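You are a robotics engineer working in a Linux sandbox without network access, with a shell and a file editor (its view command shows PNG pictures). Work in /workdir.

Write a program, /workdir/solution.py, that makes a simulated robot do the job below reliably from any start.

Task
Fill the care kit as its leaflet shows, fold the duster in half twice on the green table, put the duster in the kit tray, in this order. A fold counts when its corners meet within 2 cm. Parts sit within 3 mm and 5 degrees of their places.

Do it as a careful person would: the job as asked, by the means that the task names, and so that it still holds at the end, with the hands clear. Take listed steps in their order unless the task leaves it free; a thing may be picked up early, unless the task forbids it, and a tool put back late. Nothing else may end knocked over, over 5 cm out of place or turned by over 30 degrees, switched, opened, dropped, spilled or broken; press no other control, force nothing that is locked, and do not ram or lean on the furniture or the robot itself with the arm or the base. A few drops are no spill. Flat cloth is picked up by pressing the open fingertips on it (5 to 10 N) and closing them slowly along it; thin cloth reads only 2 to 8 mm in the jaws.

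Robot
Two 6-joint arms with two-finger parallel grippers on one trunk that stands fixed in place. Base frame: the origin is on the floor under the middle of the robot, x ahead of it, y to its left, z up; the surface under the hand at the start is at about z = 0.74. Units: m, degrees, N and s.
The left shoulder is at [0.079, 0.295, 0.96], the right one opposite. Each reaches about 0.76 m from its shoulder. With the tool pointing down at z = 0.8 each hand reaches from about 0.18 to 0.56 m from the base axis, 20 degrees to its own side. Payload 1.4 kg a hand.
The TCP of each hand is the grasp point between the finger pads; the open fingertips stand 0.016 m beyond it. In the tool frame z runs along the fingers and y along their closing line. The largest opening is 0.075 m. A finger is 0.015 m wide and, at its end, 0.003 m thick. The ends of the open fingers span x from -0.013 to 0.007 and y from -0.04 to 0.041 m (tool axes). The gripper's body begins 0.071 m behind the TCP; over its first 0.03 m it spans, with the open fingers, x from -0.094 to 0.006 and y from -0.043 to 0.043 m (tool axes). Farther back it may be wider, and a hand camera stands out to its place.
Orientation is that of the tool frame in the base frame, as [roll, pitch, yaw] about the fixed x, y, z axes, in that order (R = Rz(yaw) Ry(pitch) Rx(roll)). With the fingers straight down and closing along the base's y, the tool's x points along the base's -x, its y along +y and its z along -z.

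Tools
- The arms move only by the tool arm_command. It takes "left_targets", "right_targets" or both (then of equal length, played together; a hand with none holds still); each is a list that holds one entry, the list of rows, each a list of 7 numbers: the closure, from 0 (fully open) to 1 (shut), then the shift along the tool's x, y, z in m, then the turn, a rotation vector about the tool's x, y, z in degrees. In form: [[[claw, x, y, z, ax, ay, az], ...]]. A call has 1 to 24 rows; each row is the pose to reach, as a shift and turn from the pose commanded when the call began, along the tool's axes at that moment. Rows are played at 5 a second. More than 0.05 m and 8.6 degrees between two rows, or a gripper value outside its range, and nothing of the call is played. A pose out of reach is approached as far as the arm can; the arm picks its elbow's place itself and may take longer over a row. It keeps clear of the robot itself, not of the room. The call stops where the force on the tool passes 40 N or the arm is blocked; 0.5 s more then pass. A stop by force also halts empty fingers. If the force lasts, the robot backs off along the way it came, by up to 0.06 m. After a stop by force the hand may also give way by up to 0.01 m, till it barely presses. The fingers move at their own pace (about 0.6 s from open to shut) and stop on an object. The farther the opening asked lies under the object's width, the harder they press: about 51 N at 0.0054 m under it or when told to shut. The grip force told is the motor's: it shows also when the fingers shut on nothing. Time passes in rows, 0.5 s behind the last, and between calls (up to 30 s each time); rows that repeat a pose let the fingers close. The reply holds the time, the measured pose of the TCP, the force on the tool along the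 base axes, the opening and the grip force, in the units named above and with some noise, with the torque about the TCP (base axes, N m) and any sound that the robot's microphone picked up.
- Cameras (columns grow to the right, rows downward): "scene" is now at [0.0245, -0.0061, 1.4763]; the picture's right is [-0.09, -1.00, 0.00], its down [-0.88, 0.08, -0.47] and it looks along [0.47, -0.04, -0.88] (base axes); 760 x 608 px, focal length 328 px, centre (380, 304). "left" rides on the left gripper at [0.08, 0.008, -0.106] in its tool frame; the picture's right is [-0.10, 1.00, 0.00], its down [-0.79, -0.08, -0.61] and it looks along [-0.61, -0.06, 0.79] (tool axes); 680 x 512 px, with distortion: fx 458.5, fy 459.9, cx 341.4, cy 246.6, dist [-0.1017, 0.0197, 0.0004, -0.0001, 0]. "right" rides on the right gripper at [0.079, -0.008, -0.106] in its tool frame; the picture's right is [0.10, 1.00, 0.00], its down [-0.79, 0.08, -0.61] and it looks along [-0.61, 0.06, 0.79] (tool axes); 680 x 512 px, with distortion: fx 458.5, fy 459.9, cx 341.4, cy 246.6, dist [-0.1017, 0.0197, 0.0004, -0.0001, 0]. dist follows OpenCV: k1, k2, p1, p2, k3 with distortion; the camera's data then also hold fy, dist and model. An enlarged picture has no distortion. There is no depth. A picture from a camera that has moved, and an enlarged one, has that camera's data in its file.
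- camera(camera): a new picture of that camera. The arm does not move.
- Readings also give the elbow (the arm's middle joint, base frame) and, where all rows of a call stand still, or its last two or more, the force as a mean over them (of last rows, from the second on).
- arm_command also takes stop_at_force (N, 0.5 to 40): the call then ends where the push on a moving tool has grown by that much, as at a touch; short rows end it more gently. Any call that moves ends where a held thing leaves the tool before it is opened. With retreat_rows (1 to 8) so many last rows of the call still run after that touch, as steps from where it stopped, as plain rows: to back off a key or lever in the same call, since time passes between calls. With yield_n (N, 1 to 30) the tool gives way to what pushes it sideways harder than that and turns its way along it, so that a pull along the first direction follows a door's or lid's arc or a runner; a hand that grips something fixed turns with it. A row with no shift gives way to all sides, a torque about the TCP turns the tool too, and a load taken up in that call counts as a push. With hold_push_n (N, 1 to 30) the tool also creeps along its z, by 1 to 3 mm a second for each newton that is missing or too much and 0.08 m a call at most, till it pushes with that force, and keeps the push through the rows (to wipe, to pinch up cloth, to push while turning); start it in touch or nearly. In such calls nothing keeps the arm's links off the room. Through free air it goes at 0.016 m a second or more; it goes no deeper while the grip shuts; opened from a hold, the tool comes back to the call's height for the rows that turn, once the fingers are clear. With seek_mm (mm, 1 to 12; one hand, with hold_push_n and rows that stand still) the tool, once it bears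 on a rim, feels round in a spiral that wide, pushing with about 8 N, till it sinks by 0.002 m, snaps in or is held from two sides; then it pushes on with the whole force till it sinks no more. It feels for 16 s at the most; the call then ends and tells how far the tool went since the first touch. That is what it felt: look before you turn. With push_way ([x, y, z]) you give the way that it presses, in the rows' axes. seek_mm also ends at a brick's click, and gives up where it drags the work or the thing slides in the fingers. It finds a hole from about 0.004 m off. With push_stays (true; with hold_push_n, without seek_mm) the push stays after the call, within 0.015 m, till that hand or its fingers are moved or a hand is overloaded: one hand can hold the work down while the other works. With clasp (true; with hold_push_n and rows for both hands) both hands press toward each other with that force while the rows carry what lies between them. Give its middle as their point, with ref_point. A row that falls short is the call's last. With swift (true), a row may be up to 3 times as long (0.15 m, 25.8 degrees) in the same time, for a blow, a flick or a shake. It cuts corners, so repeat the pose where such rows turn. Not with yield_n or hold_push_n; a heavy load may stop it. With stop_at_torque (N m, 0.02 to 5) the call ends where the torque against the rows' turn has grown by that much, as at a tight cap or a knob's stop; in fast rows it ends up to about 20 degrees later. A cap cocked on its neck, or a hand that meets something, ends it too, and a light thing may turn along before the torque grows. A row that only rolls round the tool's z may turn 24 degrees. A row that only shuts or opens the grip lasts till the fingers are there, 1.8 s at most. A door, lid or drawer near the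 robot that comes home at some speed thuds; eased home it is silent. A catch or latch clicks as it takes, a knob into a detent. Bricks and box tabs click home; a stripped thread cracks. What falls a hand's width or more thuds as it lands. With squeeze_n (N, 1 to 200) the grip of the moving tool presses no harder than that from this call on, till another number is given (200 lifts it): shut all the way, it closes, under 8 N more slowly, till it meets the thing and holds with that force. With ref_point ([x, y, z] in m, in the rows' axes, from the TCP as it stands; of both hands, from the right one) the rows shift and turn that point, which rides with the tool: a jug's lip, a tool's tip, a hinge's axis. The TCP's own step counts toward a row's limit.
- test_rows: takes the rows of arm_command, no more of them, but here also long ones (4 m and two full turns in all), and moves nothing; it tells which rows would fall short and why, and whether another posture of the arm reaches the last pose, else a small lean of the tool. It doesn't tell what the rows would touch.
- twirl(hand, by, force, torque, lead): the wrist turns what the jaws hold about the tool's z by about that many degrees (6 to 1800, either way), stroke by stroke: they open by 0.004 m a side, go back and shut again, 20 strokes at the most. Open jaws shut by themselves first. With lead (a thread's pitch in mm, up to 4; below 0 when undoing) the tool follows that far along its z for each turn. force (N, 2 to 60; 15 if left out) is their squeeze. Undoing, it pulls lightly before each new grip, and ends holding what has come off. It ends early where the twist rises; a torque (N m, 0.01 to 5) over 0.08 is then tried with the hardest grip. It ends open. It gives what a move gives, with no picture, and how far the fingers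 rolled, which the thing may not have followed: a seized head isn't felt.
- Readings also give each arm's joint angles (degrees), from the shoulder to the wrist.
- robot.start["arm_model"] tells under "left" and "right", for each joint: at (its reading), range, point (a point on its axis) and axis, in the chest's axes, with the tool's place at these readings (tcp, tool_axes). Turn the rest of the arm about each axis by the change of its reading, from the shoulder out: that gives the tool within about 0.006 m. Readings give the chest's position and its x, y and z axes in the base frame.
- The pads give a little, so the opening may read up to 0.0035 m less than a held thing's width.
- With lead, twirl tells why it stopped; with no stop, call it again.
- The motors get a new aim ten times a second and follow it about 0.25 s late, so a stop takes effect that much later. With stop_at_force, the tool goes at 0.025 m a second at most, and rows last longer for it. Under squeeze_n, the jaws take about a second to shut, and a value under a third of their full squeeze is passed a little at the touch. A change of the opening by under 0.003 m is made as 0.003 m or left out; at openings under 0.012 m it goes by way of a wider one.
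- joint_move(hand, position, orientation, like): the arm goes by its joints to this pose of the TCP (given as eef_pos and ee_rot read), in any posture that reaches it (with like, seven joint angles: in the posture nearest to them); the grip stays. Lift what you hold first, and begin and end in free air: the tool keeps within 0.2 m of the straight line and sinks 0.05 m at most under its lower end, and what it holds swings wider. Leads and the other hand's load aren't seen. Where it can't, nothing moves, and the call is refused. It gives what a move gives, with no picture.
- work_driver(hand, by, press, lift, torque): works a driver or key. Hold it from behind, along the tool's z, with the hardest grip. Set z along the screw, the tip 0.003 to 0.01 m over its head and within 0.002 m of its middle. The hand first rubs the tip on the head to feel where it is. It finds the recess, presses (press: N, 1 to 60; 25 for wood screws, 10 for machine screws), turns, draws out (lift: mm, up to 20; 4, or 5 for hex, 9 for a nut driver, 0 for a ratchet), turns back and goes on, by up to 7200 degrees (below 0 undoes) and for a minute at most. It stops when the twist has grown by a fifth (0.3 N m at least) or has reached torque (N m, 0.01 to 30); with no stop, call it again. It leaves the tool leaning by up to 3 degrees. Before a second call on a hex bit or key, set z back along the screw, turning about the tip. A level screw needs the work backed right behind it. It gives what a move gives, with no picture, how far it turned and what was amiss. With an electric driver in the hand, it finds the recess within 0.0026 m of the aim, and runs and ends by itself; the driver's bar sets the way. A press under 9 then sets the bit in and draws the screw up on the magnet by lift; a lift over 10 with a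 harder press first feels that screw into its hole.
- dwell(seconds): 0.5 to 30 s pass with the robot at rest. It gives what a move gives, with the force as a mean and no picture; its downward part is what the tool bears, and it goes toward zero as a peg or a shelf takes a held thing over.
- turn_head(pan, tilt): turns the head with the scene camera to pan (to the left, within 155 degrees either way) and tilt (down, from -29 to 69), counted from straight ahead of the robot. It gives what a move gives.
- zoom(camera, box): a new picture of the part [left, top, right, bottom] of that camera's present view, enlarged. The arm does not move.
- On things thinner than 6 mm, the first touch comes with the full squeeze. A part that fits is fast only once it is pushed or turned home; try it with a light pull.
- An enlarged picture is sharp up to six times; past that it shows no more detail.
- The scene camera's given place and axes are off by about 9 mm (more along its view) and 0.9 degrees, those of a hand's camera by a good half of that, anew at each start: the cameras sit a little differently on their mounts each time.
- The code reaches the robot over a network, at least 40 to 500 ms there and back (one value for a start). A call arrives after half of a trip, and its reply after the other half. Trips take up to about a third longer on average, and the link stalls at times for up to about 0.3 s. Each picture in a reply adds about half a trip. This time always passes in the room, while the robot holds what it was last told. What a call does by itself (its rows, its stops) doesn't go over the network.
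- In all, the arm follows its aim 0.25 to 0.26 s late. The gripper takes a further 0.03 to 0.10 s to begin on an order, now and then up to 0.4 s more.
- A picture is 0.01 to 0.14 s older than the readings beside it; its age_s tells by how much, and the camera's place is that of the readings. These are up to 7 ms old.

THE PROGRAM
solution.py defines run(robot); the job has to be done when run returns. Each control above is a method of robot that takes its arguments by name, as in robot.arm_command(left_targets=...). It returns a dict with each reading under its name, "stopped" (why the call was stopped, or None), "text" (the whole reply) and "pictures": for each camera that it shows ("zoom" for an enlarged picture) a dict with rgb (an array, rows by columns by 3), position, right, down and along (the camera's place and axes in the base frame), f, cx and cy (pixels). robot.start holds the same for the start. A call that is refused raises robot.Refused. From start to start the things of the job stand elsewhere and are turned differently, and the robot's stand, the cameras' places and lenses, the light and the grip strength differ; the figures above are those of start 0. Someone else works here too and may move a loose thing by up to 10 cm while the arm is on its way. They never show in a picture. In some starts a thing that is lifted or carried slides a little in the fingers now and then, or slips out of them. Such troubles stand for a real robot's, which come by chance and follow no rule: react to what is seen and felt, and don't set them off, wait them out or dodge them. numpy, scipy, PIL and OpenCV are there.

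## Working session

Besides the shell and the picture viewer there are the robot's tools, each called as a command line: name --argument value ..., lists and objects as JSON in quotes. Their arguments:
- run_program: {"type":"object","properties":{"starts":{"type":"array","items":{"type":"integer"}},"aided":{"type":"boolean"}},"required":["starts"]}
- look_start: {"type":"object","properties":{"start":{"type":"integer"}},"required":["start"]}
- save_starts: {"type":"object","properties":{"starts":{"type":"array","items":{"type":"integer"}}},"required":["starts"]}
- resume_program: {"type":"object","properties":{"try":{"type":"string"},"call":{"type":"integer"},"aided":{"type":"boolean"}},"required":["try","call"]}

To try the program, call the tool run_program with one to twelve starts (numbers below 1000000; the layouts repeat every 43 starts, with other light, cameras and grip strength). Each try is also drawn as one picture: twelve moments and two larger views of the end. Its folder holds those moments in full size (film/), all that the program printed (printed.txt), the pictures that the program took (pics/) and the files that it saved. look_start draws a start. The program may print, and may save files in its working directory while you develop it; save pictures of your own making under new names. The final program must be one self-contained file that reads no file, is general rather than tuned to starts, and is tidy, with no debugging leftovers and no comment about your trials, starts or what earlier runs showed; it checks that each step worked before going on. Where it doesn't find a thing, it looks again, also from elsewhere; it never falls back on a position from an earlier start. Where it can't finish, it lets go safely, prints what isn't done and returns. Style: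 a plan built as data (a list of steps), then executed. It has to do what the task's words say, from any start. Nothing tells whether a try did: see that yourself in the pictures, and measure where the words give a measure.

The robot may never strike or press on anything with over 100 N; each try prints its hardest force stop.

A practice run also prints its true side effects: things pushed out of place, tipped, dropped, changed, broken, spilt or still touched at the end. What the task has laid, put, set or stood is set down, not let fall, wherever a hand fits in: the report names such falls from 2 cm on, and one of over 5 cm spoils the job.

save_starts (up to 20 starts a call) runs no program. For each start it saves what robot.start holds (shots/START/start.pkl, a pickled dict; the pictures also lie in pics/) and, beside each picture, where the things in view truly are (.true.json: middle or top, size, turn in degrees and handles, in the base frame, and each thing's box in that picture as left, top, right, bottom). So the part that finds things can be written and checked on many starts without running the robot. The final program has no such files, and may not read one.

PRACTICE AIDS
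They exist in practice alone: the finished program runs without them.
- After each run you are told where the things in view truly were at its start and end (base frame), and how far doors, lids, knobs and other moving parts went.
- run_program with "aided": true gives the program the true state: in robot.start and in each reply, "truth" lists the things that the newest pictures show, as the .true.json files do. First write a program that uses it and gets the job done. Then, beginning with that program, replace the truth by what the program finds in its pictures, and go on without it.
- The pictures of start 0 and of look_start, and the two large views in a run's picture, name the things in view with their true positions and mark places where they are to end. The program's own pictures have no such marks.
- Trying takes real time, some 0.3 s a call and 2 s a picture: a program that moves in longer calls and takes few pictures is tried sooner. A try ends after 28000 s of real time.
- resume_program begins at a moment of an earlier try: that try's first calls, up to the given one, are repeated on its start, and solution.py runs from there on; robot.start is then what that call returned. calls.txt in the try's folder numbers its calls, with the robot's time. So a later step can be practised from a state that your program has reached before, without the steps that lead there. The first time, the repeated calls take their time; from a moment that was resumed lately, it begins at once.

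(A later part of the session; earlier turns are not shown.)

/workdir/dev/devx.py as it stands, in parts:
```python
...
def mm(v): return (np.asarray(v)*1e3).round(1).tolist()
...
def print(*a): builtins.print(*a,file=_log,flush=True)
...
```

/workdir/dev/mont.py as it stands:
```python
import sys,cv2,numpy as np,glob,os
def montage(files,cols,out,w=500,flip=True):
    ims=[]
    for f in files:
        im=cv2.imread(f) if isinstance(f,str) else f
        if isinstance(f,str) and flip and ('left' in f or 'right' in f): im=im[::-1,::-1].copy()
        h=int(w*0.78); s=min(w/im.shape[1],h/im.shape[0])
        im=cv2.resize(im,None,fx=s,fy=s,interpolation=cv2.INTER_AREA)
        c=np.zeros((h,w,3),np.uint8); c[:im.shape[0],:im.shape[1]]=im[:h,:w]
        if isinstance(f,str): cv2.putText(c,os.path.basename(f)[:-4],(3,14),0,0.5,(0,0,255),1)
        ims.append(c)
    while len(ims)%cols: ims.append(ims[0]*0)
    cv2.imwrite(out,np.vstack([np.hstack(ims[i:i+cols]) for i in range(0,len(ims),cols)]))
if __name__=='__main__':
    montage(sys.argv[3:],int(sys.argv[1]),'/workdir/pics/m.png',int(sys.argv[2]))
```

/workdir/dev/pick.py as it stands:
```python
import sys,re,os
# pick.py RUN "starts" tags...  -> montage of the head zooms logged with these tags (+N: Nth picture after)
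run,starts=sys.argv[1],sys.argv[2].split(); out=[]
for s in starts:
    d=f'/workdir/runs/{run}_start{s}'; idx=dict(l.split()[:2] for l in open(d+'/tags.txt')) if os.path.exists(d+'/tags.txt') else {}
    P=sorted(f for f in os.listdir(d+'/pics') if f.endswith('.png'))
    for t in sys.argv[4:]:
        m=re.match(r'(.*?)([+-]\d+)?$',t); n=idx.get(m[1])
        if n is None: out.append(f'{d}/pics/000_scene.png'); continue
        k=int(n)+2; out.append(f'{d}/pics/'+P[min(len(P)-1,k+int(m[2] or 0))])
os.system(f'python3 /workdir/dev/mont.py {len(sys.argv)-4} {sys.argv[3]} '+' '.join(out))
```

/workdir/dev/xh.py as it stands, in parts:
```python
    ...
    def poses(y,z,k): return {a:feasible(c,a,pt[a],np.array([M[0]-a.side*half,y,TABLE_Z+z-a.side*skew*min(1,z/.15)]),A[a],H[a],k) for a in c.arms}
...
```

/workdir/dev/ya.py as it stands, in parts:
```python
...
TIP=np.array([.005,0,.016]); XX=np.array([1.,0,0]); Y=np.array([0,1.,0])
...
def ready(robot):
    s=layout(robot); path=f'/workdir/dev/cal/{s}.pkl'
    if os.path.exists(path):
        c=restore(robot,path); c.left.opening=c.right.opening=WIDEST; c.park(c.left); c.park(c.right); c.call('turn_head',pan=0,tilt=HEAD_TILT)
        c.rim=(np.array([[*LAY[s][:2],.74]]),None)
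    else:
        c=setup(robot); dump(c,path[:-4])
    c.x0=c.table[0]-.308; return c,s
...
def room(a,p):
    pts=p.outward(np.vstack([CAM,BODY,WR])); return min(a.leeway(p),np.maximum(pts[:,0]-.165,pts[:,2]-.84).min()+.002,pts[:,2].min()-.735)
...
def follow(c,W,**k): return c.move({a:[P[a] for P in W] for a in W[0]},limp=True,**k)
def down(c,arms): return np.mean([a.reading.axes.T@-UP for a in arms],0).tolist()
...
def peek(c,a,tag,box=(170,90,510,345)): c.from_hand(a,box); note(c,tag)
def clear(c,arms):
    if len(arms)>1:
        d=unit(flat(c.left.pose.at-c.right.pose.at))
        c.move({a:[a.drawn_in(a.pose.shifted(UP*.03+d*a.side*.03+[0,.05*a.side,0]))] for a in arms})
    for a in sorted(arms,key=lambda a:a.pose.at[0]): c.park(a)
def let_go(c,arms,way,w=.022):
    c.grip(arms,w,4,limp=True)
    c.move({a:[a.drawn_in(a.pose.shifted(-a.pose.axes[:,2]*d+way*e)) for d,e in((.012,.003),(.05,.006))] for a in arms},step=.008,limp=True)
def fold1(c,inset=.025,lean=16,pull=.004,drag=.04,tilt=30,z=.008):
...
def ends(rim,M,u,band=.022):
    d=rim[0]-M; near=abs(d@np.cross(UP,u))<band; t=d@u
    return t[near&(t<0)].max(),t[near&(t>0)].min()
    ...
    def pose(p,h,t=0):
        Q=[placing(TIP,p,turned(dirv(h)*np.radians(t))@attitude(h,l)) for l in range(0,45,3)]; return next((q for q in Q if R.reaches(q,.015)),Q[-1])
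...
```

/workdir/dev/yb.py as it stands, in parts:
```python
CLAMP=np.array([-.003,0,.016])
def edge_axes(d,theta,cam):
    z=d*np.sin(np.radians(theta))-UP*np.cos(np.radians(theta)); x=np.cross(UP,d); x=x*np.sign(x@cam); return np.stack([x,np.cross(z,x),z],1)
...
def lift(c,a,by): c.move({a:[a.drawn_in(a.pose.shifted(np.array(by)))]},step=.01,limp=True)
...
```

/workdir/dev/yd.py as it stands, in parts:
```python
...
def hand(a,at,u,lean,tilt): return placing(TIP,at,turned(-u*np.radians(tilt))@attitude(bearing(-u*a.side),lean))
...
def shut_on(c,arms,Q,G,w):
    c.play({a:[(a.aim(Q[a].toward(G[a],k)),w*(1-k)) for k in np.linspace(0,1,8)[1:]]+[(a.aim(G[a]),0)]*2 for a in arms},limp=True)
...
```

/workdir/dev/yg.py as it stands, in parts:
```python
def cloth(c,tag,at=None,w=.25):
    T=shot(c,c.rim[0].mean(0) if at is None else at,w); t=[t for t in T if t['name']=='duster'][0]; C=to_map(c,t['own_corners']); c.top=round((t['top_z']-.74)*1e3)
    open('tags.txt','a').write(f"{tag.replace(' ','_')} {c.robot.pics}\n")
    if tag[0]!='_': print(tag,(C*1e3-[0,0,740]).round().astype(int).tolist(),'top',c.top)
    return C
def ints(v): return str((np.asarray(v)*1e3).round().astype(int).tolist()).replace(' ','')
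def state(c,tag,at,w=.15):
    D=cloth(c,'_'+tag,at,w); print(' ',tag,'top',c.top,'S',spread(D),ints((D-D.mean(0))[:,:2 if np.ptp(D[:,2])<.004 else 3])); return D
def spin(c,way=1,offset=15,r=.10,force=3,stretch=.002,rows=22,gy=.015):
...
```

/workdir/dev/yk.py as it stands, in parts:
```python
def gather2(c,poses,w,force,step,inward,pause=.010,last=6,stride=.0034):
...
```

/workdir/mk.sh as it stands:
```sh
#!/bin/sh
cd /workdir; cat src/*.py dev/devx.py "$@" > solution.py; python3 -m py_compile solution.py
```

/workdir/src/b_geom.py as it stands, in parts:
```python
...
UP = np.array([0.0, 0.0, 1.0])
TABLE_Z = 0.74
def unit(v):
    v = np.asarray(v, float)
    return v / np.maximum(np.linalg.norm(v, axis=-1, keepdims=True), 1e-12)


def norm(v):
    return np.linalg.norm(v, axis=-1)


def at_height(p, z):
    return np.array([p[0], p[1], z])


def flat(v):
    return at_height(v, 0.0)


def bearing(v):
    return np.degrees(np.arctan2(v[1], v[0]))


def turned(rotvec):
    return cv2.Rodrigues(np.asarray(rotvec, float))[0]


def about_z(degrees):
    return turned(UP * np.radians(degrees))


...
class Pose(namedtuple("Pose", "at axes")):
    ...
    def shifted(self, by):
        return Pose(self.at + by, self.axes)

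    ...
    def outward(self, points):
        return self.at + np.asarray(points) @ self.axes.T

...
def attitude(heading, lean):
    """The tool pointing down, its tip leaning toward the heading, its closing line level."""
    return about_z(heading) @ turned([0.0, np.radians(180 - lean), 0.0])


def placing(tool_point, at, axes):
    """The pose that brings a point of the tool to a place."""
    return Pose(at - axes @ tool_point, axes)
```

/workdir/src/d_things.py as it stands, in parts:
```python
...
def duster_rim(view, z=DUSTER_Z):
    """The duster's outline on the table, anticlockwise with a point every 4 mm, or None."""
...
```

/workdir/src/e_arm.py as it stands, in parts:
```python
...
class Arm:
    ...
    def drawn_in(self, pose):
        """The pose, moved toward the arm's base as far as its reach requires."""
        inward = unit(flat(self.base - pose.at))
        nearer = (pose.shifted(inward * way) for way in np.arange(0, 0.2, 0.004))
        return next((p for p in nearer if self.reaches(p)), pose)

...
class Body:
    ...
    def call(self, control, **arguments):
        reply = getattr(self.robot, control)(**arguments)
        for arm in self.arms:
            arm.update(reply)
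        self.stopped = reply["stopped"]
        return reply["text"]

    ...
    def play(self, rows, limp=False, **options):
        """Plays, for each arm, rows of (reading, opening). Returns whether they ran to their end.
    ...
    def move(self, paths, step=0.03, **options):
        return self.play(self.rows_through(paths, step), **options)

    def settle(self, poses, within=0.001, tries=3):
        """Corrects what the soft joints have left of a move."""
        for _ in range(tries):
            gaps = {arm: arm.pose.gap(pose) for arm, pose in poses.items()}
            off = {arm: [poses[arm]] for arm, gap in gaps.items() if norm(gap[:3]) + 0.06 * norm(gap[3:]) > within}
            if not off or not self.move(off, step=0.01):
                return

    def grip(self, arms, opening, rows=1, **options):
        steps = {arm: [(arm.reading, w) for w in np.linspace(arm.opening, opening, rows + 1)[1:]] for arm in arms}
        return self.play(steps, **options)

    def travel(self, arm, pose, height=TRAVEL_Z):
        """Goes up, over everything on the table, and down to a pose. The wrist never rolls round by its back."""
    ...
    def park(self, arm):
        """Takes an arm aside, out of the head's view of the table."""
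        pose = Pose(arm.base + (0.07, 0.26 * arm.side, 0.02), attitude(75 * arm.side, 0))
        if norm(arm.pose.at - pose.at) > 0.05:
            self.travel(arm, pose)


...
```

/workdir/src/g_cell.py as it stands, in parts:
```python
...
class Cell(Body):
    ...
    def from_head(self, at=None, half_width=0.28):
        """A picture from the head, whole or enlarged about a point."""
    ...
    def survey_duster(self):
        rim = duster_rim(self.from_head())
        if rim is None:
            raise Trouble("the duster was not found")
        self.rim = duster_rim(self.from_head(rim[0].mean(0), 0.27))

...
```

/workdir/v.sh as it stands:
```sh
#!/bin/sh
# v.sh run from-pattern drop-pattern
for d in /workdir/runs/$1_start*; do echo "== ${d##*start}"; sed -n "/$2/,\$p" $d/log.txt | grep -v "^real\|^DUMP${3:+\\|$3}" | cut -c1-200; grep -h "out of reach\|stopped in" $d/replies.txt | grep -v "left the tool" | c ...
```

```bash
cd /workdir
cat > dev/yl.py <<'E'
def both(c,m,u,half,leans,tilt,spare=.012):
    best=None
    for t in sorted(np.arange(-45,46,3.),key=lambda t:abs(t-tilt)):
        P={a:hand(a,m+u*half*a.side,u,l,t) for a,l in zip(c.arms,leans)}; r=min(room(a,p) for a,p in P.items())
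        if best is None or r>best[0]: best=r,t,P
        if r>spare: break
    c.info.append((round(best[1]),round(best[0]*1e3))); return best[2]
def lean_of(p): return np.degrees(np.arccos(-p.axes[2,2]))
def upright(c,a,at,u,lean):
    opts=[placing(TIP,at,attitude(bearing(-u*a.side)+t*a.side,l)) for _,l,t in sorted((l-lean+1.3*abs(t),l,t) for l in range(lean,36,3) for t in range(-20,36,5))]
    return next((p for p in opts if room(a,p)>.012),None) or max(opts,key=lambda p:room(a,p))
def nip(c,poses,w,force,hover=.004):
    arms=list(poses); c.grip(arms,w,limp=True)
    for a,p in poses.items():
        if norm(a.pose.at-p.at)>.08: c.travel(a,p.shifted(-p.axes[:,2]*.04),height=.84)
    low={a:p.shifted(UP*hover) for a,p in poses.items()}
    c.move({a:[p.shifted(UP*.012),p] for a,p in low.items()},step=.01,limp=True); c.settle(low,.0007)
    off=lambda:[ints(a.pose.outward(TIP)-p.outward(TIP)) for a,p in poses.items()]; o0=off()
    c.grip(arms,w,7,hold_push_n=force,push_way=down(c,arms),limp=True); o1=off()
    if c.left in arms: peek(c,c.left,'on')
    ws=[w]*2+list(np.linspace(w,0,int(w/.0032)+1)[1:])+[0]*2
    c.play({a:[(a.reading,x) for x in ws] for a in arms},limp=True,hold_push_n=force,push_way=down(c,arms))
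    print(' nip',o0,o1,off(),[(mm(a.width),round(a.squeeze)) for a in arms],c.stopped and c.stopped[:40]); return {a:a.pose.outward(TIP) for a in arms}
def pfold(c,C,who='L',delta=.008,s=.004,leans=(22,26),force=6,w=.037,ic=.022,back=0.,drag=.04,tilt=30,z=.008,pull=.001):
    R,Lf=c.right,c.left; c.info=[]; c.survey_duster()
    n=unit(flat(C[1]+C[2]-C[0]-C[3])); u=np.cross(UP,n); M=at_height((C[0]+C[1])/2-u*.08,TABLE_Z); t0,t1=ends(c.rim,M,u,.02)
    MT=M+n*((C[2]+C[3]-C[0]-C[1])@n/2); rel=lambda D:ints(np.c_[(D-C)@n,(D-C)@u]); print(' edge seen-true',mm(t1-.08))
    if who=='L' and delta:
        nip(c,{Lf:upright(c,Lf,MT+u*(t1-.024),u,16)},.037,6); P=Lf.pose
        c.move({Lf:[P.shifted(UP*.005),P.shifted(UP*.005-u*delta),P.shifted(UP*.003-u*delta)]},step=.004,limp=True)
        c.grip([Lf],.04,6,limp=True); lift(c,Lf,UP*.04); c.park(Lf); D=cloth(c,'_shifted',M,.2); print('  shifted',rel(D)); c.survey_duster(); t0,t1=ends(c.rim,M,u,.02)
    PR=upright(c,R,MT+u*(t0+ic),u,leans[1]); PL=upright(c,Lf,M+u*(t1-s),u,leans[0]); leans=lean_of(PL),lean_of(PR)
    if who=='R':
        nip(c,{R:PR},.037,6); P=R.pose; c.move({R:[P.shifted(UP*.004),P.shifted(UP*.004-u*delta)]},step=.004,limp=True)
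        D=cloth(c,'_shifted',M,.2); print('  shifted',rel(D)); c.survey_duster(); d=c.rim[0]-M; t1=(d@u)[abs(d@n)<.02].max()
        nip(c,{Lf:upright(c,Lf,M+u*(t1-s),u,round(leans[0]))},w,force)
        if back: c.move({R:[R.pose.shifted(u*back)]},step=.004,limp=True)
    else: nip(c,{Lf:PL,R:PR},w,force)
    got={a:a.pose.outward(TIP) for a in c.arms}; peek(c,Lf,'jaws'); D=cloth(c,'_pinched',M,.2); print('  pinched',rel(D),'leans',np.round(leans))
    half=norm(flat(got[R]-got[Lf]))/2+pull; M=at_height((got[R]+got[Lf])/2,TABLE_Z); F=lambda m,t,u=Y:both(c,m,u,half,leans,t)
    end=np.array([max(.36,c.x0+.07),M[1],TABLE_Z+z]); first=[{a:a.pose.shifted(UP*.03) for a in c.arms}]
    for tag,dr in (('1',drag),('2',.015)):
        top=end+XX*(.165+dr)+UP*(.18-z); follow(c,first+[F((M+UP*.18)*.7+top*.3,0,u),F(top,12)],step=.02); c.call('dwell',seconds=.5)
        D=cloth(c,'_hang'+tag,top-UP*.08,.2); print('  hang',ints(D-Lf.pose.outward(TIP))); peek(c,Lf,'up'+tag)
        follow(c,[F(m,t) for m,t in (((top+end+XX*.02)/2-UP*dr*.2,tilt*.6),(end+XX*.02+UP*.006,tilt),(end,tilt))],step=.012); state(c,'laid'+tag,end+XX*.07)
        first=[F(end+UP*.03+XX*.005,15)]; M=at_height(end+XX*.08,TABLE_Z); u=Y
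    let_go(c,c.arms,-XX); clear(c,c.arms); return state(c,'END',end+XX*.07)
E
cat > dev/y1.py <<'E'
def experiment(robot):
    c,s=ready(robot); fold1(c); C=spin(c,1)
    P={0:dict(delta=0,s=.0015),8:dict(),10:dict(delta=.012,s=.005),14:dict(who='R'),28:dict(who='R',delta=.012,s=.005,back=.004),29:dict(leans=(16,29),force=9)}[s]; print('VAR',P)
    pfold(c,C,**P)
E
./mk.sh dev/ya.py dev/yb.py dev/yd.py dev/yg.py dev/yl.py dev/y1.py
```

```text
(no output)
```

run_program --starts '[0,8,10,14,28,29]' --aided true

```text
start 0: the program ran to its end; ended at 142 s after 67 calls; force stops 0; side effects: none; picture: runs/052_start0/film.png
truly, at the start (base frame, m): polish tin middle [0.356, 0.335, 0.755], turned 120.0 degrees; oil bottle middle [0.445, 0.283, 0.779], turned 68.0 degrees; buffing brush middle [0.637, 0.288, 0.759], turned 42.0 degrees; filler stick middle [0.701, 0.227, 0.765], turned -64.0 degrees; filler stick middle [0.264, 0.264, 0.765], turned -78.0 degrees; duster middle [0.423, 0.032, 0.74], its own corners [[0.253, 0.196, 0.741], [0.262, -0.128, 0.741], [0.585, -0.125, 0.741], [0.576, 0.198, 0.741]], 100% lying open; green table top [0.535, -0.02, 0.74], turned -90.0 degrees; kit tray top [0.389, -0.286, 0.745], turned -90.0 degrees; kit tray middle [0.43, -0.286, 0.753], turned -90.0 degrees
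truly, at the end (base frame, m): polish tin middle [0.356, 0.335, 0.755], turned 120.0 degrees; oil bottle middle [0.445, 0.283, 0.779], turned 68.0 degrees; buffing brush middle [0.637, 0.288, 0.759], turned 42.0 degrees; filler stick middle [0.701, 0.227, 0.765], turned -64.0 degrees; filler stick middle [0.264, 0.264, 0.765], turned -78.0 degrees; duster middle [0.443, -0.042, 0.749], its own corners [[0.51, -0.131, 0.741], [0.565, -0.059, 0.741], [0.51, 0.048, 0.742], [0.508, 0.046, 0.741]], 34% lying open; green table top [0.535, -0.02, 0.74], turned -90.0 degrees; kit tray top [0.389, -0.286, 0.745], turned -90.0 degrees

start 8: the program ran to its end; ended at 200 s after 83 calls; force stops 0; side effects: none; picture: runs/052_start8/film.png
truly, at the start (base frame, m): polish tin middle [0.301, 0.248, 0.755], turned 179.0 degrees; oil bottle middle [0.621, 0.328, 0.779], turned 78.0 degrees; buffing brush middle [0.386, 0.275, 0.759], turned 40.0 degrees; filler stick middle [0.478, 0.333, 0.765], turned -32.0 degrees; filler stick middle [0.456, 0.285, 0.765], turned -167.0 degrees; duster middle [0.434, 0.024, 0.74], its own corners [[0.269, 0.193, 0.741], [0.268, -0.131, 0.741], [0.591, -0.137, 0.741], [0.592, 0.186, 0.741]], 100% lying open; green table top [0.535, -0.02, 0.74], turned -90.0 degrees; kit tray top [0.389, -0.286, 0.745], turned -90.0 degrees; kit tray middle [0.43, -0.286, 0.753], turned -90.0 degrees
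truly, at the end (base frame, m): polish tin middle [0.301, 0.248, 0.755], turned 179.0 degrees; oil bottle middle [0.621, 0.328, 0.779], turned 78.0 degrees; buffing brush middle [0.386, 0.275, 0.759], turned 40.0 degrees; filler stick middle [0.478, 0.333, 0.765], turned -32.0 degrees; filler stick middle [0.456, 0.285, 0.765], turned -167.0 degrees; duster middle [0.444, -0.038, 0.749], its own corners [[0.505, -0.157, 0.741], [0.54, -0.103, 0.741], [0.511, 0.071, 0.741], [0.506, 0.054, 0.741]], 38% lying open; green table top [0.535, -0.02, 0.74], turned -90.0 degrees; kit tray top [0.389, -0.286, 0.745], turned -90.0 degrees

start 10: the program ran to its end; ended at 164 s after 82 calls; force stops 0; side effects: none; picture: runs/052_start10/film.png
truly, at the start (base frame, m): polish tin middle [0.428, 0.342, 0.755], turned -80.0 degrees; oil bottle middle [0.648, 0.422, 0.779], turned -50.0 degrees; buffing brush middle [0.514, 0.308, 0.759], turned -131.0 degrees; filler stick middle [0.561, 0.388, 0.765], turned 73.0 degrees; filler stick middle [0.338, 0.396, 0.765], turned 82.0 degrees; duster middle [0.489, 0.084, 0.74], its own corners [[0.312, 0.242, 0.741], [0.333, -0.081, 0.741], [0.655, -0.067, 0.741], [0.635, 0.256, 0.741]], 100% lying open; green table top [0.585, 0.03, 0.74], turned -90.0 degrees; kit tray top [0.439, -0.236, 0.745], turned -90.0 degrees; kit tray middle [0.48, -0.236, 0.753], turned -90.0 degrees
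truly, at the end (base frame, m): polish tin middle [0.428, 0.342, 0.755], turned -80.0 degrees; oil bottle middle [0.648, 0.422, 0.779], turned -50.0 degrees; buffing brush middle [0.514, 0.308, 0.759], turned -131.0 degrees; filler stick middle [0.561, 0.388, 0.765], turned 73.0 degrees; filler stick middle [0.338, 0.396, 0.765], turned 82.0 degrees; duster middle [0.453, -0.003, 0.748], its own corners [[0.475, -0.067, 0.741], [0.562, -0.085, 0.741], [0.515, 0.108, 0.742], [0.514, 0.1, 0.741]], 34% lying open; green table top [0.585, 0.03, 0.74], turned -90.0 degrees; kit tray top [0.439, -0.236, 0.745], turned -90.0 degrees

start 14: the program ran to its end; ended at 155 s after 78 calls; force stops 0; side effects: none; picture: runs/052_start14/film.png
truly, at the start (base frame, m): polish tin middle [0.423, 0.418, 0.755], turned 28.0 degrees; oil bottle middle [0.679, 0.383, 0.779], turned -144.0 degrees; buffing brush middle [0.544, 0.39, 0.759], turned 39.0 degrees; filler stick middle [0.738, 0.304, 0.765], turned 170.0 degrees; filler stick middle [0.523, 0.318, 0.765], turned 159.0 degrees; duster middle [0.537, 0.109, 0.74], its own corners [[0.358, 0.264, 0.741], [0.383, -0.058, 0.741], [0.705, -0.04, 0.741], [0.68, 0.282, 0.741]], 100% lying open; green table top [0.635, 0.03, 0.74], turned -90.0 degrees; kit tray top [0.489, -0.236, 0.745], turned -90.0 degrees; kit tray middle [0.53, -0.236, 0.753], turned -90.0 degrees
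truly, at the end (base frame, m): polish tin middle [0.423, 0.418, 0.755], turned 28.0 degrees; oil bottle middle [0.679, 0.383, 0.779], turned -144.0 degrees; buffing brush middle [0.544, 0.39, 0.759], turned 39.0 degrees; filler stick middle [0.738, 0.304, 0.765], turned 170.0 degrees; filler stick middle [0.523, 0.318, 0.765], turned 159.0 degrees; duster middle [0.48, 0.002, 0.749], its own corners [[0.517, -0.016, 0.741], [0.566, -0.018, 0.742], [0.532, 0.113, 0.741], [0.537, 0.086, 0.741]], 36% lying open; green table top [0.635, 0.03, 0.74], turned -90.0 degrees; kit tray top [0.489, -0.236, 0.745], turned -90.0 degrees

start 28: the program ran to its end; ended at 152 s after 79 calls; force stops 0; side effects: none; picture: runs/052_start28/film.png
truly, at the start (base frame, m): polish tin middle [0.632, 0.287, 0.755], turned 166.0 degrees; oil bottle middle [0.336, 0.251, 0.779], turned -75.0 degrees; buffing brush middle [0.282, 0.401, 0.759], turned -177.0 degrees; filler stick middle [0.551, 0.331, 0.765], turned 133.0 degrees; filler stick middle [0.334, 0.373, 0.765], turned -18.0 degrees; duster middle [0.435, 0.049, 0.74], its own corners [[0.238, 0.181, 0.741], [0.303, -0.136, 0.741], [0.621, -0.077, 0.741], [0.556, 0.239, 0.741]], 100% lying open; green table top [0.535, -0.02, 0.74], turned -90.0 degrees; kit tray top [0.389, -0.286, 0.745], turned -90.0 degrees; kit tray middle [0.43, -0.286, 0.753], turned -90.0 degrees
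truly, at the end (base frame, m): polish tin middle [0.632, 0.287, 0.755], turned 166.0 degrees; oil bottle middle [0.336, 0.251, 0.779], turned -75.0 degrees; buffing brush middle [0.282, 0.401, 0.759], turned -177.0 degrees; filler stick middle [0.551, 0.331, 0.765], turned 133.0 degrees; filler stick middle [0.334, 0.373, 0.765], turned -18.0 degrees; duster middle [0.432, -0.043, 0.749], its own corners [[0.502, -0.131, 0.741], [0.539, -0.062, 0.741], [0.503, 0.064, 0.741], [0.498, 0.048, 0.741]], 35% lying open; green table top [0.535, -0.02, 0.74], turned -90.0 degrees; kit tray top [0.389, -0.286, 0.745], turned -90.0 degrees

start 29: the program ran to its end; ended at 172 s after 83 calls; force stops 0; side effects: none; picture: runs/052_start29/film.png
truly, at the start (base frame, m): polish tin middle [0.556, 0.252, 0.755], turned -106.0 degrees; oil bottle middle [0.402, 0.236, 0.779], turned -160.0 degrees; buffing brush middle [0.468, 0.302, 0.759], turned -52.0 degrees; filler stick middle [0.468, 0.389, 0.765], turned -61.0 degrees; filler stick middle [0.609, 0.331, 0.765], turned 7.0 degrees; duster middle [0.549, 0.019, 0.74], its own corners [[0.373, 0.178, 0.741], [0.391, -0.145, 0.741], [0.714, -0.133, 0.741], [0.696, 0.189, 0.741]], 100% lying open; green table top [0.635, -0.02, 0.74], turned -90.0 degrees; kit tray top [0.489, -0.286, 0.745], turned -90.0 degrees; kit tray middle [0.53, -0.286, 0.753], turned -90.0 degrees
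truly, at the end (base frame, m): polish tin middle [0.556, 0.252, 0.755], turned -106.0 degrees; oil bottle middle [0.402, 0.236, 0.779], turned -160.0 degrees; buffing brush middle [0.468, 0.302, 0.759], turned -52.0 degrees; filler stick middle [0.468, 0.389, 0.765], turned -61.0 degrees; filler stick middle [0.609, 0.331, 0.765], turned 7.0 degrees; duster middle [0.484, -0.043, 0.75], its own corners [[0.502, -0.041, 0.741], [0.56, -0.089, 0.741], [0.547, 0.065, 0.742], [0.538, 0.079, 0.741]], 35% lying open; green table top [0.635, -0.02, 0.74], turned -90.0 degrees; kit tray top [0.489, -0.286, 0.745], turned -90.0 degrees
```

```bash
cd /workdir && ./v.sh 052 spun; python3 dev/pick.py 052 "0 8 10 14 28 29" 300 _shifted on jaws up1 _hang1 _END
```

```text
== 0
spun None GAPS [4,-4] [3,1] angle -2
VAR {'delta': 0, 's': 0.0015}
 edge seen-true 6.9
 nip ['[0,0,4]', '[0,0,3]'] ['[0,0,1]', '[0,0,-1]'] ['[-1,-2,1]', '[3,4,-1]'] [(1.8, 51), (2.0, 29)] None
  pinched [[1,-26],[-1,-7],[-18,1],[18,-19]] leans [22. 26.]
  hang [[-61,-169,-175],[2,-107,-175],[1,-22,-144],[-3,-30,-145]]
  laid1 top 36 S 179.5 [[-26,-105],[38,-32],[-6,73],[-7,63]]
  hang [[-28,-198,-185],[32,-131,-185],[17,-17,-144],[-3,-23,-145]]
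  laid2 top 36 S 177.0 [[-12,-106],[41,-34],[-14,71],[-16,70]]
  END top 34 S 179.0 [[-11,-107],[42,-34],[-14,72],[-16,70]]
== 10
spun None GAPS [2,-6] [5,0] angle -2
VAR {'delta': 0.012, 's': 0.005}
 edge seen-true 6.1
 nip ['[0,1,3]'] ['[0,0,0]'] ['[2,0,0]'] [(1.9, 59)] None
  shifted [[0,-2],[-5,2],[-16,6],[21,13]]
 nip ['[1,0,3]', '[0,1,4]'] ['[1,0,-1]', '[0,1,0]'] ['[3,-2,-1]', '[1,4,0]'] [(1.9, 51), (1.9, 46)] None
  pinched [[0,-24],[-7,-6],[-22,-2],[27,-12]] leans [22. 26.]
  hang [[-69,-140,-172],[9,-108,-172],[21,-5,-139],[-10,-19,-144]]
  laid1 top 40 S 159.7 [[-48,-60],[51,-77],[-2,73],[-1,64]]
  hang [[-49,-183,-182],[27,-150,-182],[16,0,-141],[-3,-14,-144]]
  laid2 top 40 S 198.0 [[-41,-81],[44,-98],[-1,94],[-2,85]]
  END top 40 S 198.6 [[-41,-81],[46,-99],[-2,94],[-3,86]]
== 14
spun None GAPS [2,-4] [5,-1] angle -4
VAR {'who': 'R'}
 edge seen-true 8.2
 nip ['[-3,-1,1]'] ['[-2,0,-2]'] ['[2,3,-2]'] [(3.9, 7)] None
  shifted [[-2,-22],[-3,-4],[-18,-1],[10,-22]]
 nip ['[0,0,4]'] ['[1,-1,-3]'] ['[1,-2,-2]'] [(9.0, 48)] None
  pinched [[-3,-25],[-3,-4],[-30,7],[15,-22]] leans [22. 26.]
  hang [[-71,-102,-172],[-12,-106,-172],[3,-6,-127],[-19,-27,-143]]
  laid1 top 37 S 117.0 [[-32,-38],[39,-50],[-6,58],[-2,30]]
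  hang [[-52,-163,-179],[-1,-136,-179],[7,-7,-127],[0,-28,-143]]
  laid2 top 40 S 135.6 [[-22,-58],[28,-59],[-6,72],[0,45]]
  END top 39 S 135.3 [[-21,-57],[28,-59],[-6,72],[-1,45]]
== 28
spun None GAPS [5,-4] [4,1] angle -3
VAR {'who': 'R', 'delta': 0.012, 's': 0.005, 'back': 0.004}
 edge seen-true 8.3
 nip ['[0,0,3]'] ['[0,0,0]'] ['[2,3,0]'] [(1.7, 60)] None
  shifted [[-5,-30],[-8,-7],[-13,-11],[-3,-29]]
 nip ['[0,0,3]'] ['[-1,0,0]'] ['[0,-1,-1]'] [(1.6, 60)] None
  pinched [[-5,-32],[-9,-7],[-18,-6],[14,-15]] leans [22. 26.]
  hang [[-50,-181,-176],[21,-112,-176],[5,-18,-144],[3,-35,-143]]
  laid1 top 49 S 181.0 [[-8,-99],[21,-45],[-4,82],[-9,63]]
  hang [[-28,-198,-180],[9,-140,-180],[-5,-14,-141],[-5,-27,-143]]
  laid2 top 47 S 196.0 [[-8,-111],[29,-42],[-8,85],[-13,68]]
  END top 47 S 195.0 [[-9,-111],[28,-42],[-7,84],[-12,68]]
== 29
spun None GAPS [3,-5] [5,0] angle -2
VAR {'leans': (16, 29), 'force': 9}
 edge seen-true 6.6
 nip ['[1,0,4]'] ['[-1,0,-2]'] ['[2,-1,-2]'] [(1.8, 56)] None
  shifted [[0,-1],[-6,4],[-19,10],[19,13]]
 nip ['[-1,1,2]', '[0,0,3]'] ['[-1,2,-3]', '[0,1,-2]'] ['[-1,1,-3]', '[6,7,-2]'] [(1.8, 56), (1.8, 56)] None
  pinched [[-1,-13],[-5,-3],[-20,4],[20,0]] leans [16. 29.]
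  hang [[-85,-122,-170],[-10,-156,-170],[19,-8,-139],[3,5,-140]]
  laid1 top 36 S 174.8 [[-44,-36],[27,-99],[10,61],[8,74]]
  hang [[-60,-117,-183],[5,-157,-183],[20,-10,-140],[-10,3,-137]]
  laid2 top 39 S 169.4 [[-34,-45],[24,-92],[10,62],[0,76]]
  END top 38 S 169.4 [[-34,-45],[24,-92],[10,62],[0,76]]
== 8
spun None GAPS [5,-4] [4,1] angle -3
VAR {}
 edge seen-true 6.2
 nip ['[1,-1,5]'] ['[0,0,1]'] ['[3,-2,1]'] [(3.6, 7)] None
  shifted [[6,4],[2,-2],[-8,8],[45,22]]
 nip ['[0,0,4]', '[0,0,3]'] ['[0,0,1]', '[0,0,-1]'] ['[3,-1,1]', '[2,3,0]'] [(1.8, 58), (1.8, 58)] None
  pinched [[10,-1],[6,-12],[-16,3],[53,23]] leans [22. 26.]
  hang [[-62,-117,-173],[-4,-103,-173],[5,-11,-144],[-7,-22,-145]]
  laid1 top 42 S 138.3 [[-26,-38],[43,-69],[6,56],[-23,52]]
  hang [[-16,-203,-183],[2,-155,-183],[7,-7,-145],[6,-26,-144]]
  laid2 top 44 S 226.1 [[-10,-122],[20,-68],[-3,104],[-8,87]]
  END top 43 S 228.1 [[-11,-123],[24,-69],[-4,105],[-9,88]]
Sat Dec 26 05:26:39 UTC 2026
```

View /workdir/pics/m.png

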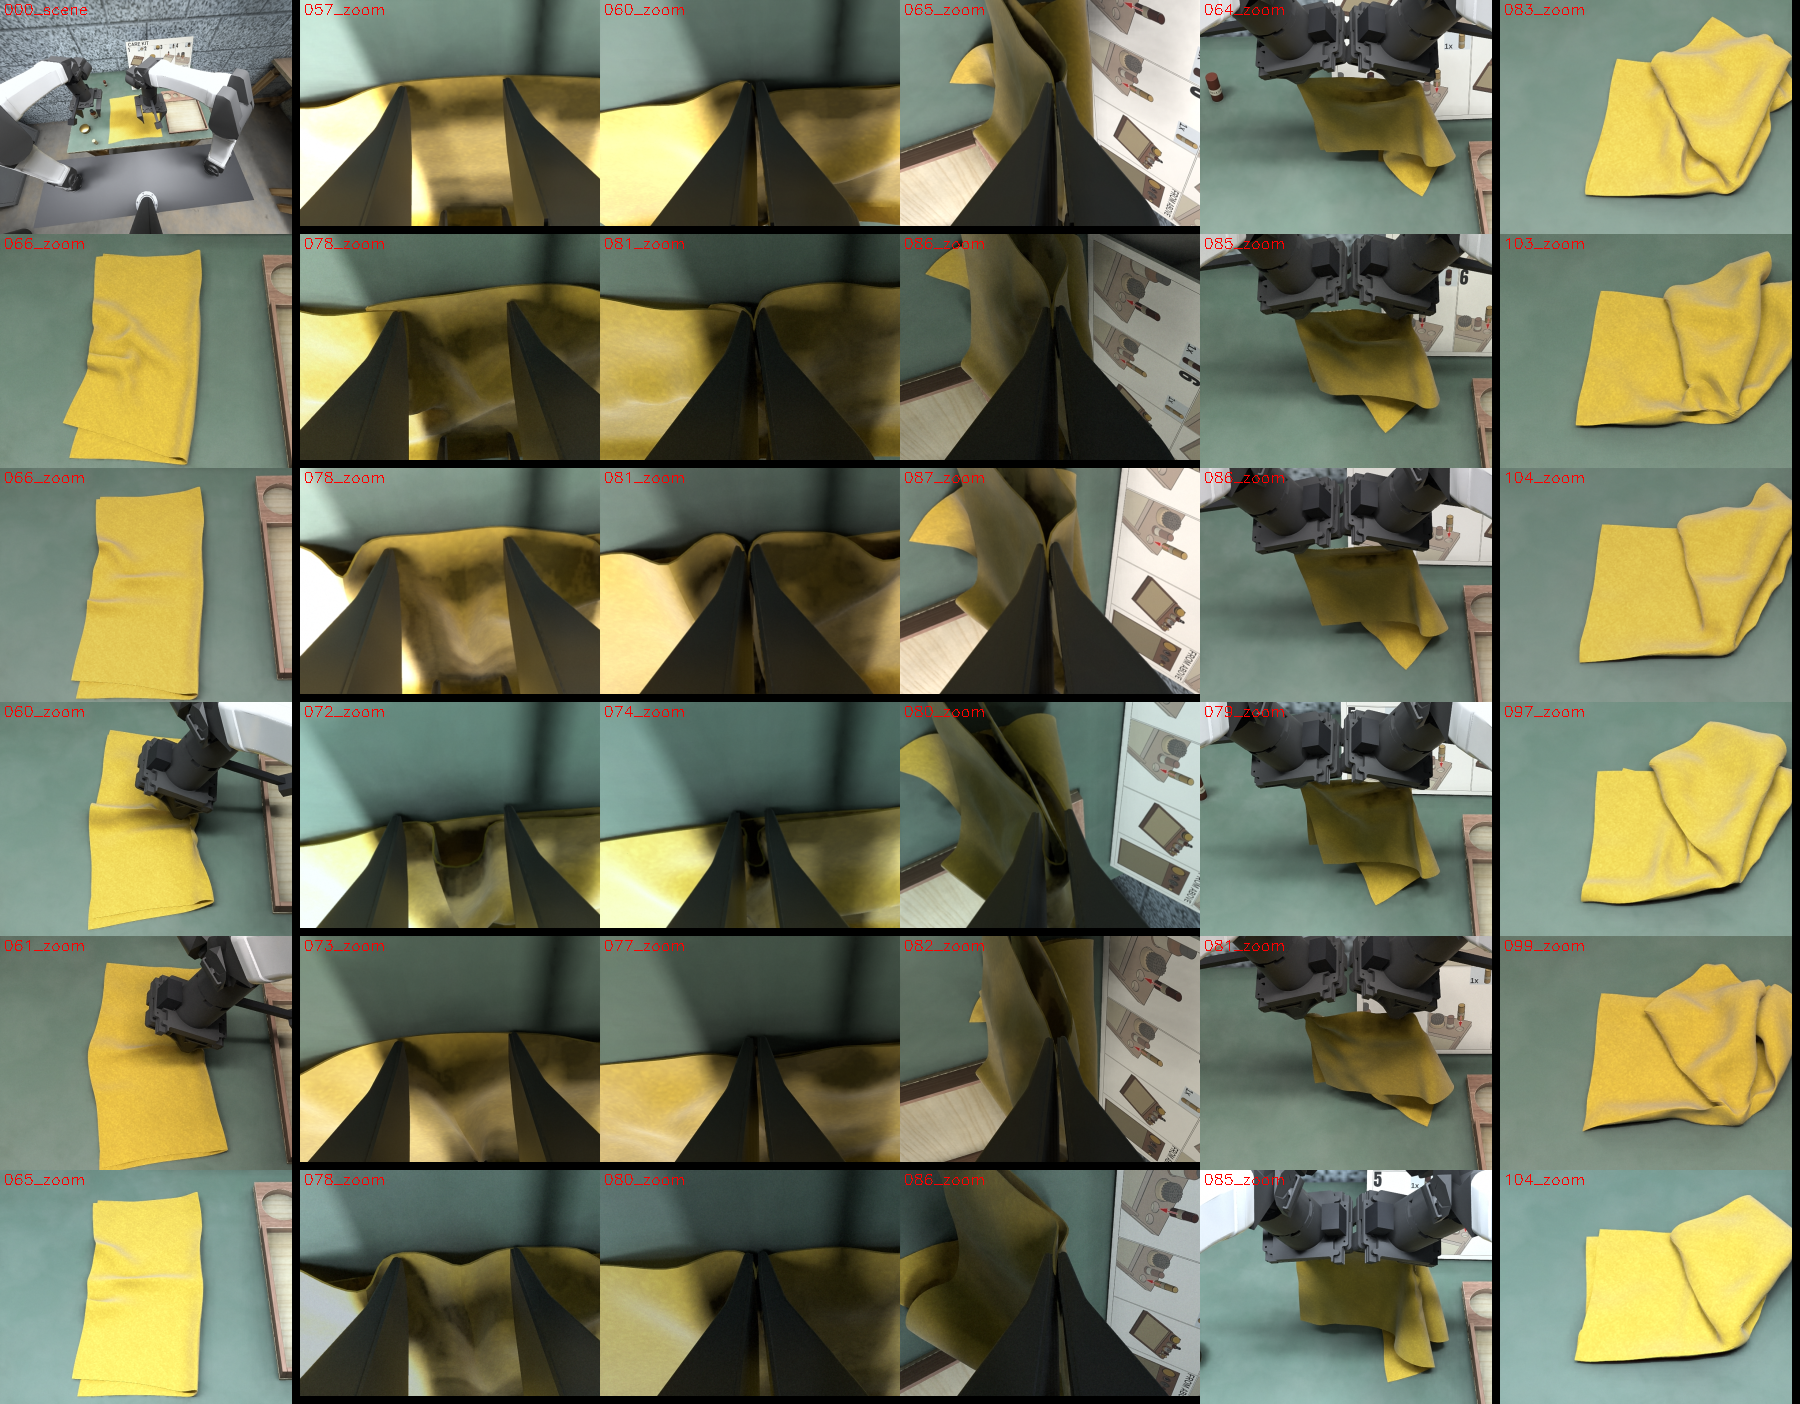

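```bash
cd /workdir
cat > dev/ym.py <<'E'
def abut(c,a,edge,inward,n,w,force,a0=-.004,st=.0005):
    at=edge+inward*(a0+w/2); opts=[placing(TIP,at,attitude(bearing(n),l)) for l in range(0,40,4)]; p=next((q for q in opts if room(a,q)>.015),opts[-1])
    got=gather2(c,{a:p},w,force,{a:st},inward,last=min(force,6)); return lean_of(p)
def efold(c,C,how='a',w=.042,force=6,a0=-.004,ic=.022,drag=.04,tilt=30,z=.010,pull=.001,shift=0.):
    R,Lf=c.right,c.left; c.info=[]; c.survey_duster()
    n=unit(flat(C[1]+C[2]-C[0]-C[3])); u=np.cross(UP,n); M=at_height(C.mean(0)-u*.08+n*shift,TABLE_Z); t0,t1=ends(c.rim,M,u,.02); rel=lambda D:ints(np.c_[(D-C)@n,(D-C)@u])
    l=abut(c,Lf,M+u*t1,-u,n,w,force,a0); peek(c,Lf,'jaws'); D=cloth(c,'_left',M,.2); print('  left',rel(D),'lean',round(l))
    v=c.from_head(M,.2); rim=duster_rim(v); d=rim[0]-M; t0n=(d@u)[abs(d@n)<.05].min(); print('  tube',mm(t0),mm(t0n)); t0=t0n if abs(t0n-t0)<.025 else t0
    A={Lf:attitude(bearing(n),0)}; base={Lf:l,R:0}
    if how=='a':
        P=upright(c,R,M+u*(t0+ic),u,30); nip(c,{R:P},.037,6); A[R]=P.axes
    elif how=='b':
        base[R]=abut(c,R,M+u*t0,u,n,.041,6,-.005,0.); A[R]=attitude(bearing(n),0)
    else:
        ws,reach,th=.05,.022,np.radians(48); A[R]=edge_axes(u,48,-n); E=M+u*t0; c.grip([R],ws)
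        P=placing(CLAMP,at_height(E+u*(reach+ws/2*np.cos(th)),TABLE_Z+.001+(ws/2+.0035)*np.sin(th)),A[R]); out=P.shifted(-u*(reach+.012))
        c.travel(R,out.shifted(UP*.035),height=.84); c.move({R:[out.shifted(UP*.003)]},step=.02); c.settle({R:out},tries=2); c.move({R:[P,P]},step=.006)
        shut_on(c,[R],{R:P},{R:placing(CLAMP,at_height(E+u*(reach+.002),TABLE_Z+.006),A[R])},ws); print('  scooped',mm(R.width),c.stopped)
    peek(c,R,'jawsr'); D=cloth(c,'_pinched',M,.2); print('  both',rel(D))
    got={a:a.pose.outward(TIP) for a in c.arms}; half=norm(flat(got[R]-got[Lf]))/2+pull; M=at_height((got[R]+got[Lf])/2,TABLE_Z); back=about_z(-bearing(n)); print('  half',mm(half),'skew',mm((got[Lf]-got[R])@n))
    def F(m,tilt):
        P={}
        for a in c.arms:
            opts=[placing(TIP,m+Y*half*a.side,turned(-Y*np.radians(t))@back@A[a]) for t in sorted(np.arange(-10,46,3.),key=lambda t:abs(t-tilt))]
            P[a]=next((q for q in opts if room(a,q)>.012),None) or max(opts,key=lambda q:room(a,q))
        return P
    end=np.array([max(.36,c.x0+.07),M[1],TABLE_Z+z]); first=[{a:a.pose.shifted(UP*.03) for a in c.arms}]
    for tag,dr,tilt in (('1',drag,tilt),('2',.015,5)):
        top=end+XX*(.165+dr)+UP*(.185-z); follow(c,first+[F((M+UP*.185)*.7+top*.3,0),F(top,8)],step=.02); c.call('dwell',seconds=.5)
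        D=cloth(c,'_hang'+tag,top-UP*.08,.2); print('  hang',ints(D-Lf.pose.outward(TIP))); peek(c,Lf,'up'+tag,(100,40,580,400))
        follow(c,[F(m,t) for m,t in (((top+end+XX*.02)/2-UP*dr*.2,tilt*.6),(end+XX*.02+UP*.006,tilt),(end,tilt))],step=.012); state(c,'laid'+tag,end+XX*.07)
        first=[F(end+UP*.03+XX*.005,15)]; M=at_height(end+XX*.08,TABLE_Z)
    c.grip(c.arms,.03,5,limp=True); c.move({a:[a.drawn_in(a.pose.shifted(-a.pose.axes[:,2]*.04+Y*a.side*.01))] for a in c.arms},step=.008,limp=True); clear(c,c.arms); return state(c,'END',end+XX*.07)
E
cat > dev/y1.py <<'E'
def experiment(robot):
    c,s=ready(robot); fold1(c); C=spin(c,1)
    P={0:dict(how='a'),8:dict(how='a',w=.046,force=9),10:dict(how='b',force=9),14:dict(how='b',w=.046),28:dict(how='c',force=12),29:dict(how='c',w=.046,force=9)}[s]; print('VAR',P)
    efold(c,C,**P)
E
./mk.sh dev/ya.py dev/yb.py dev/yd.py dev/yg.py dev/yk.py dev/yl.py dev/ym.py dev/y1.py
```

```text
(no output)
```

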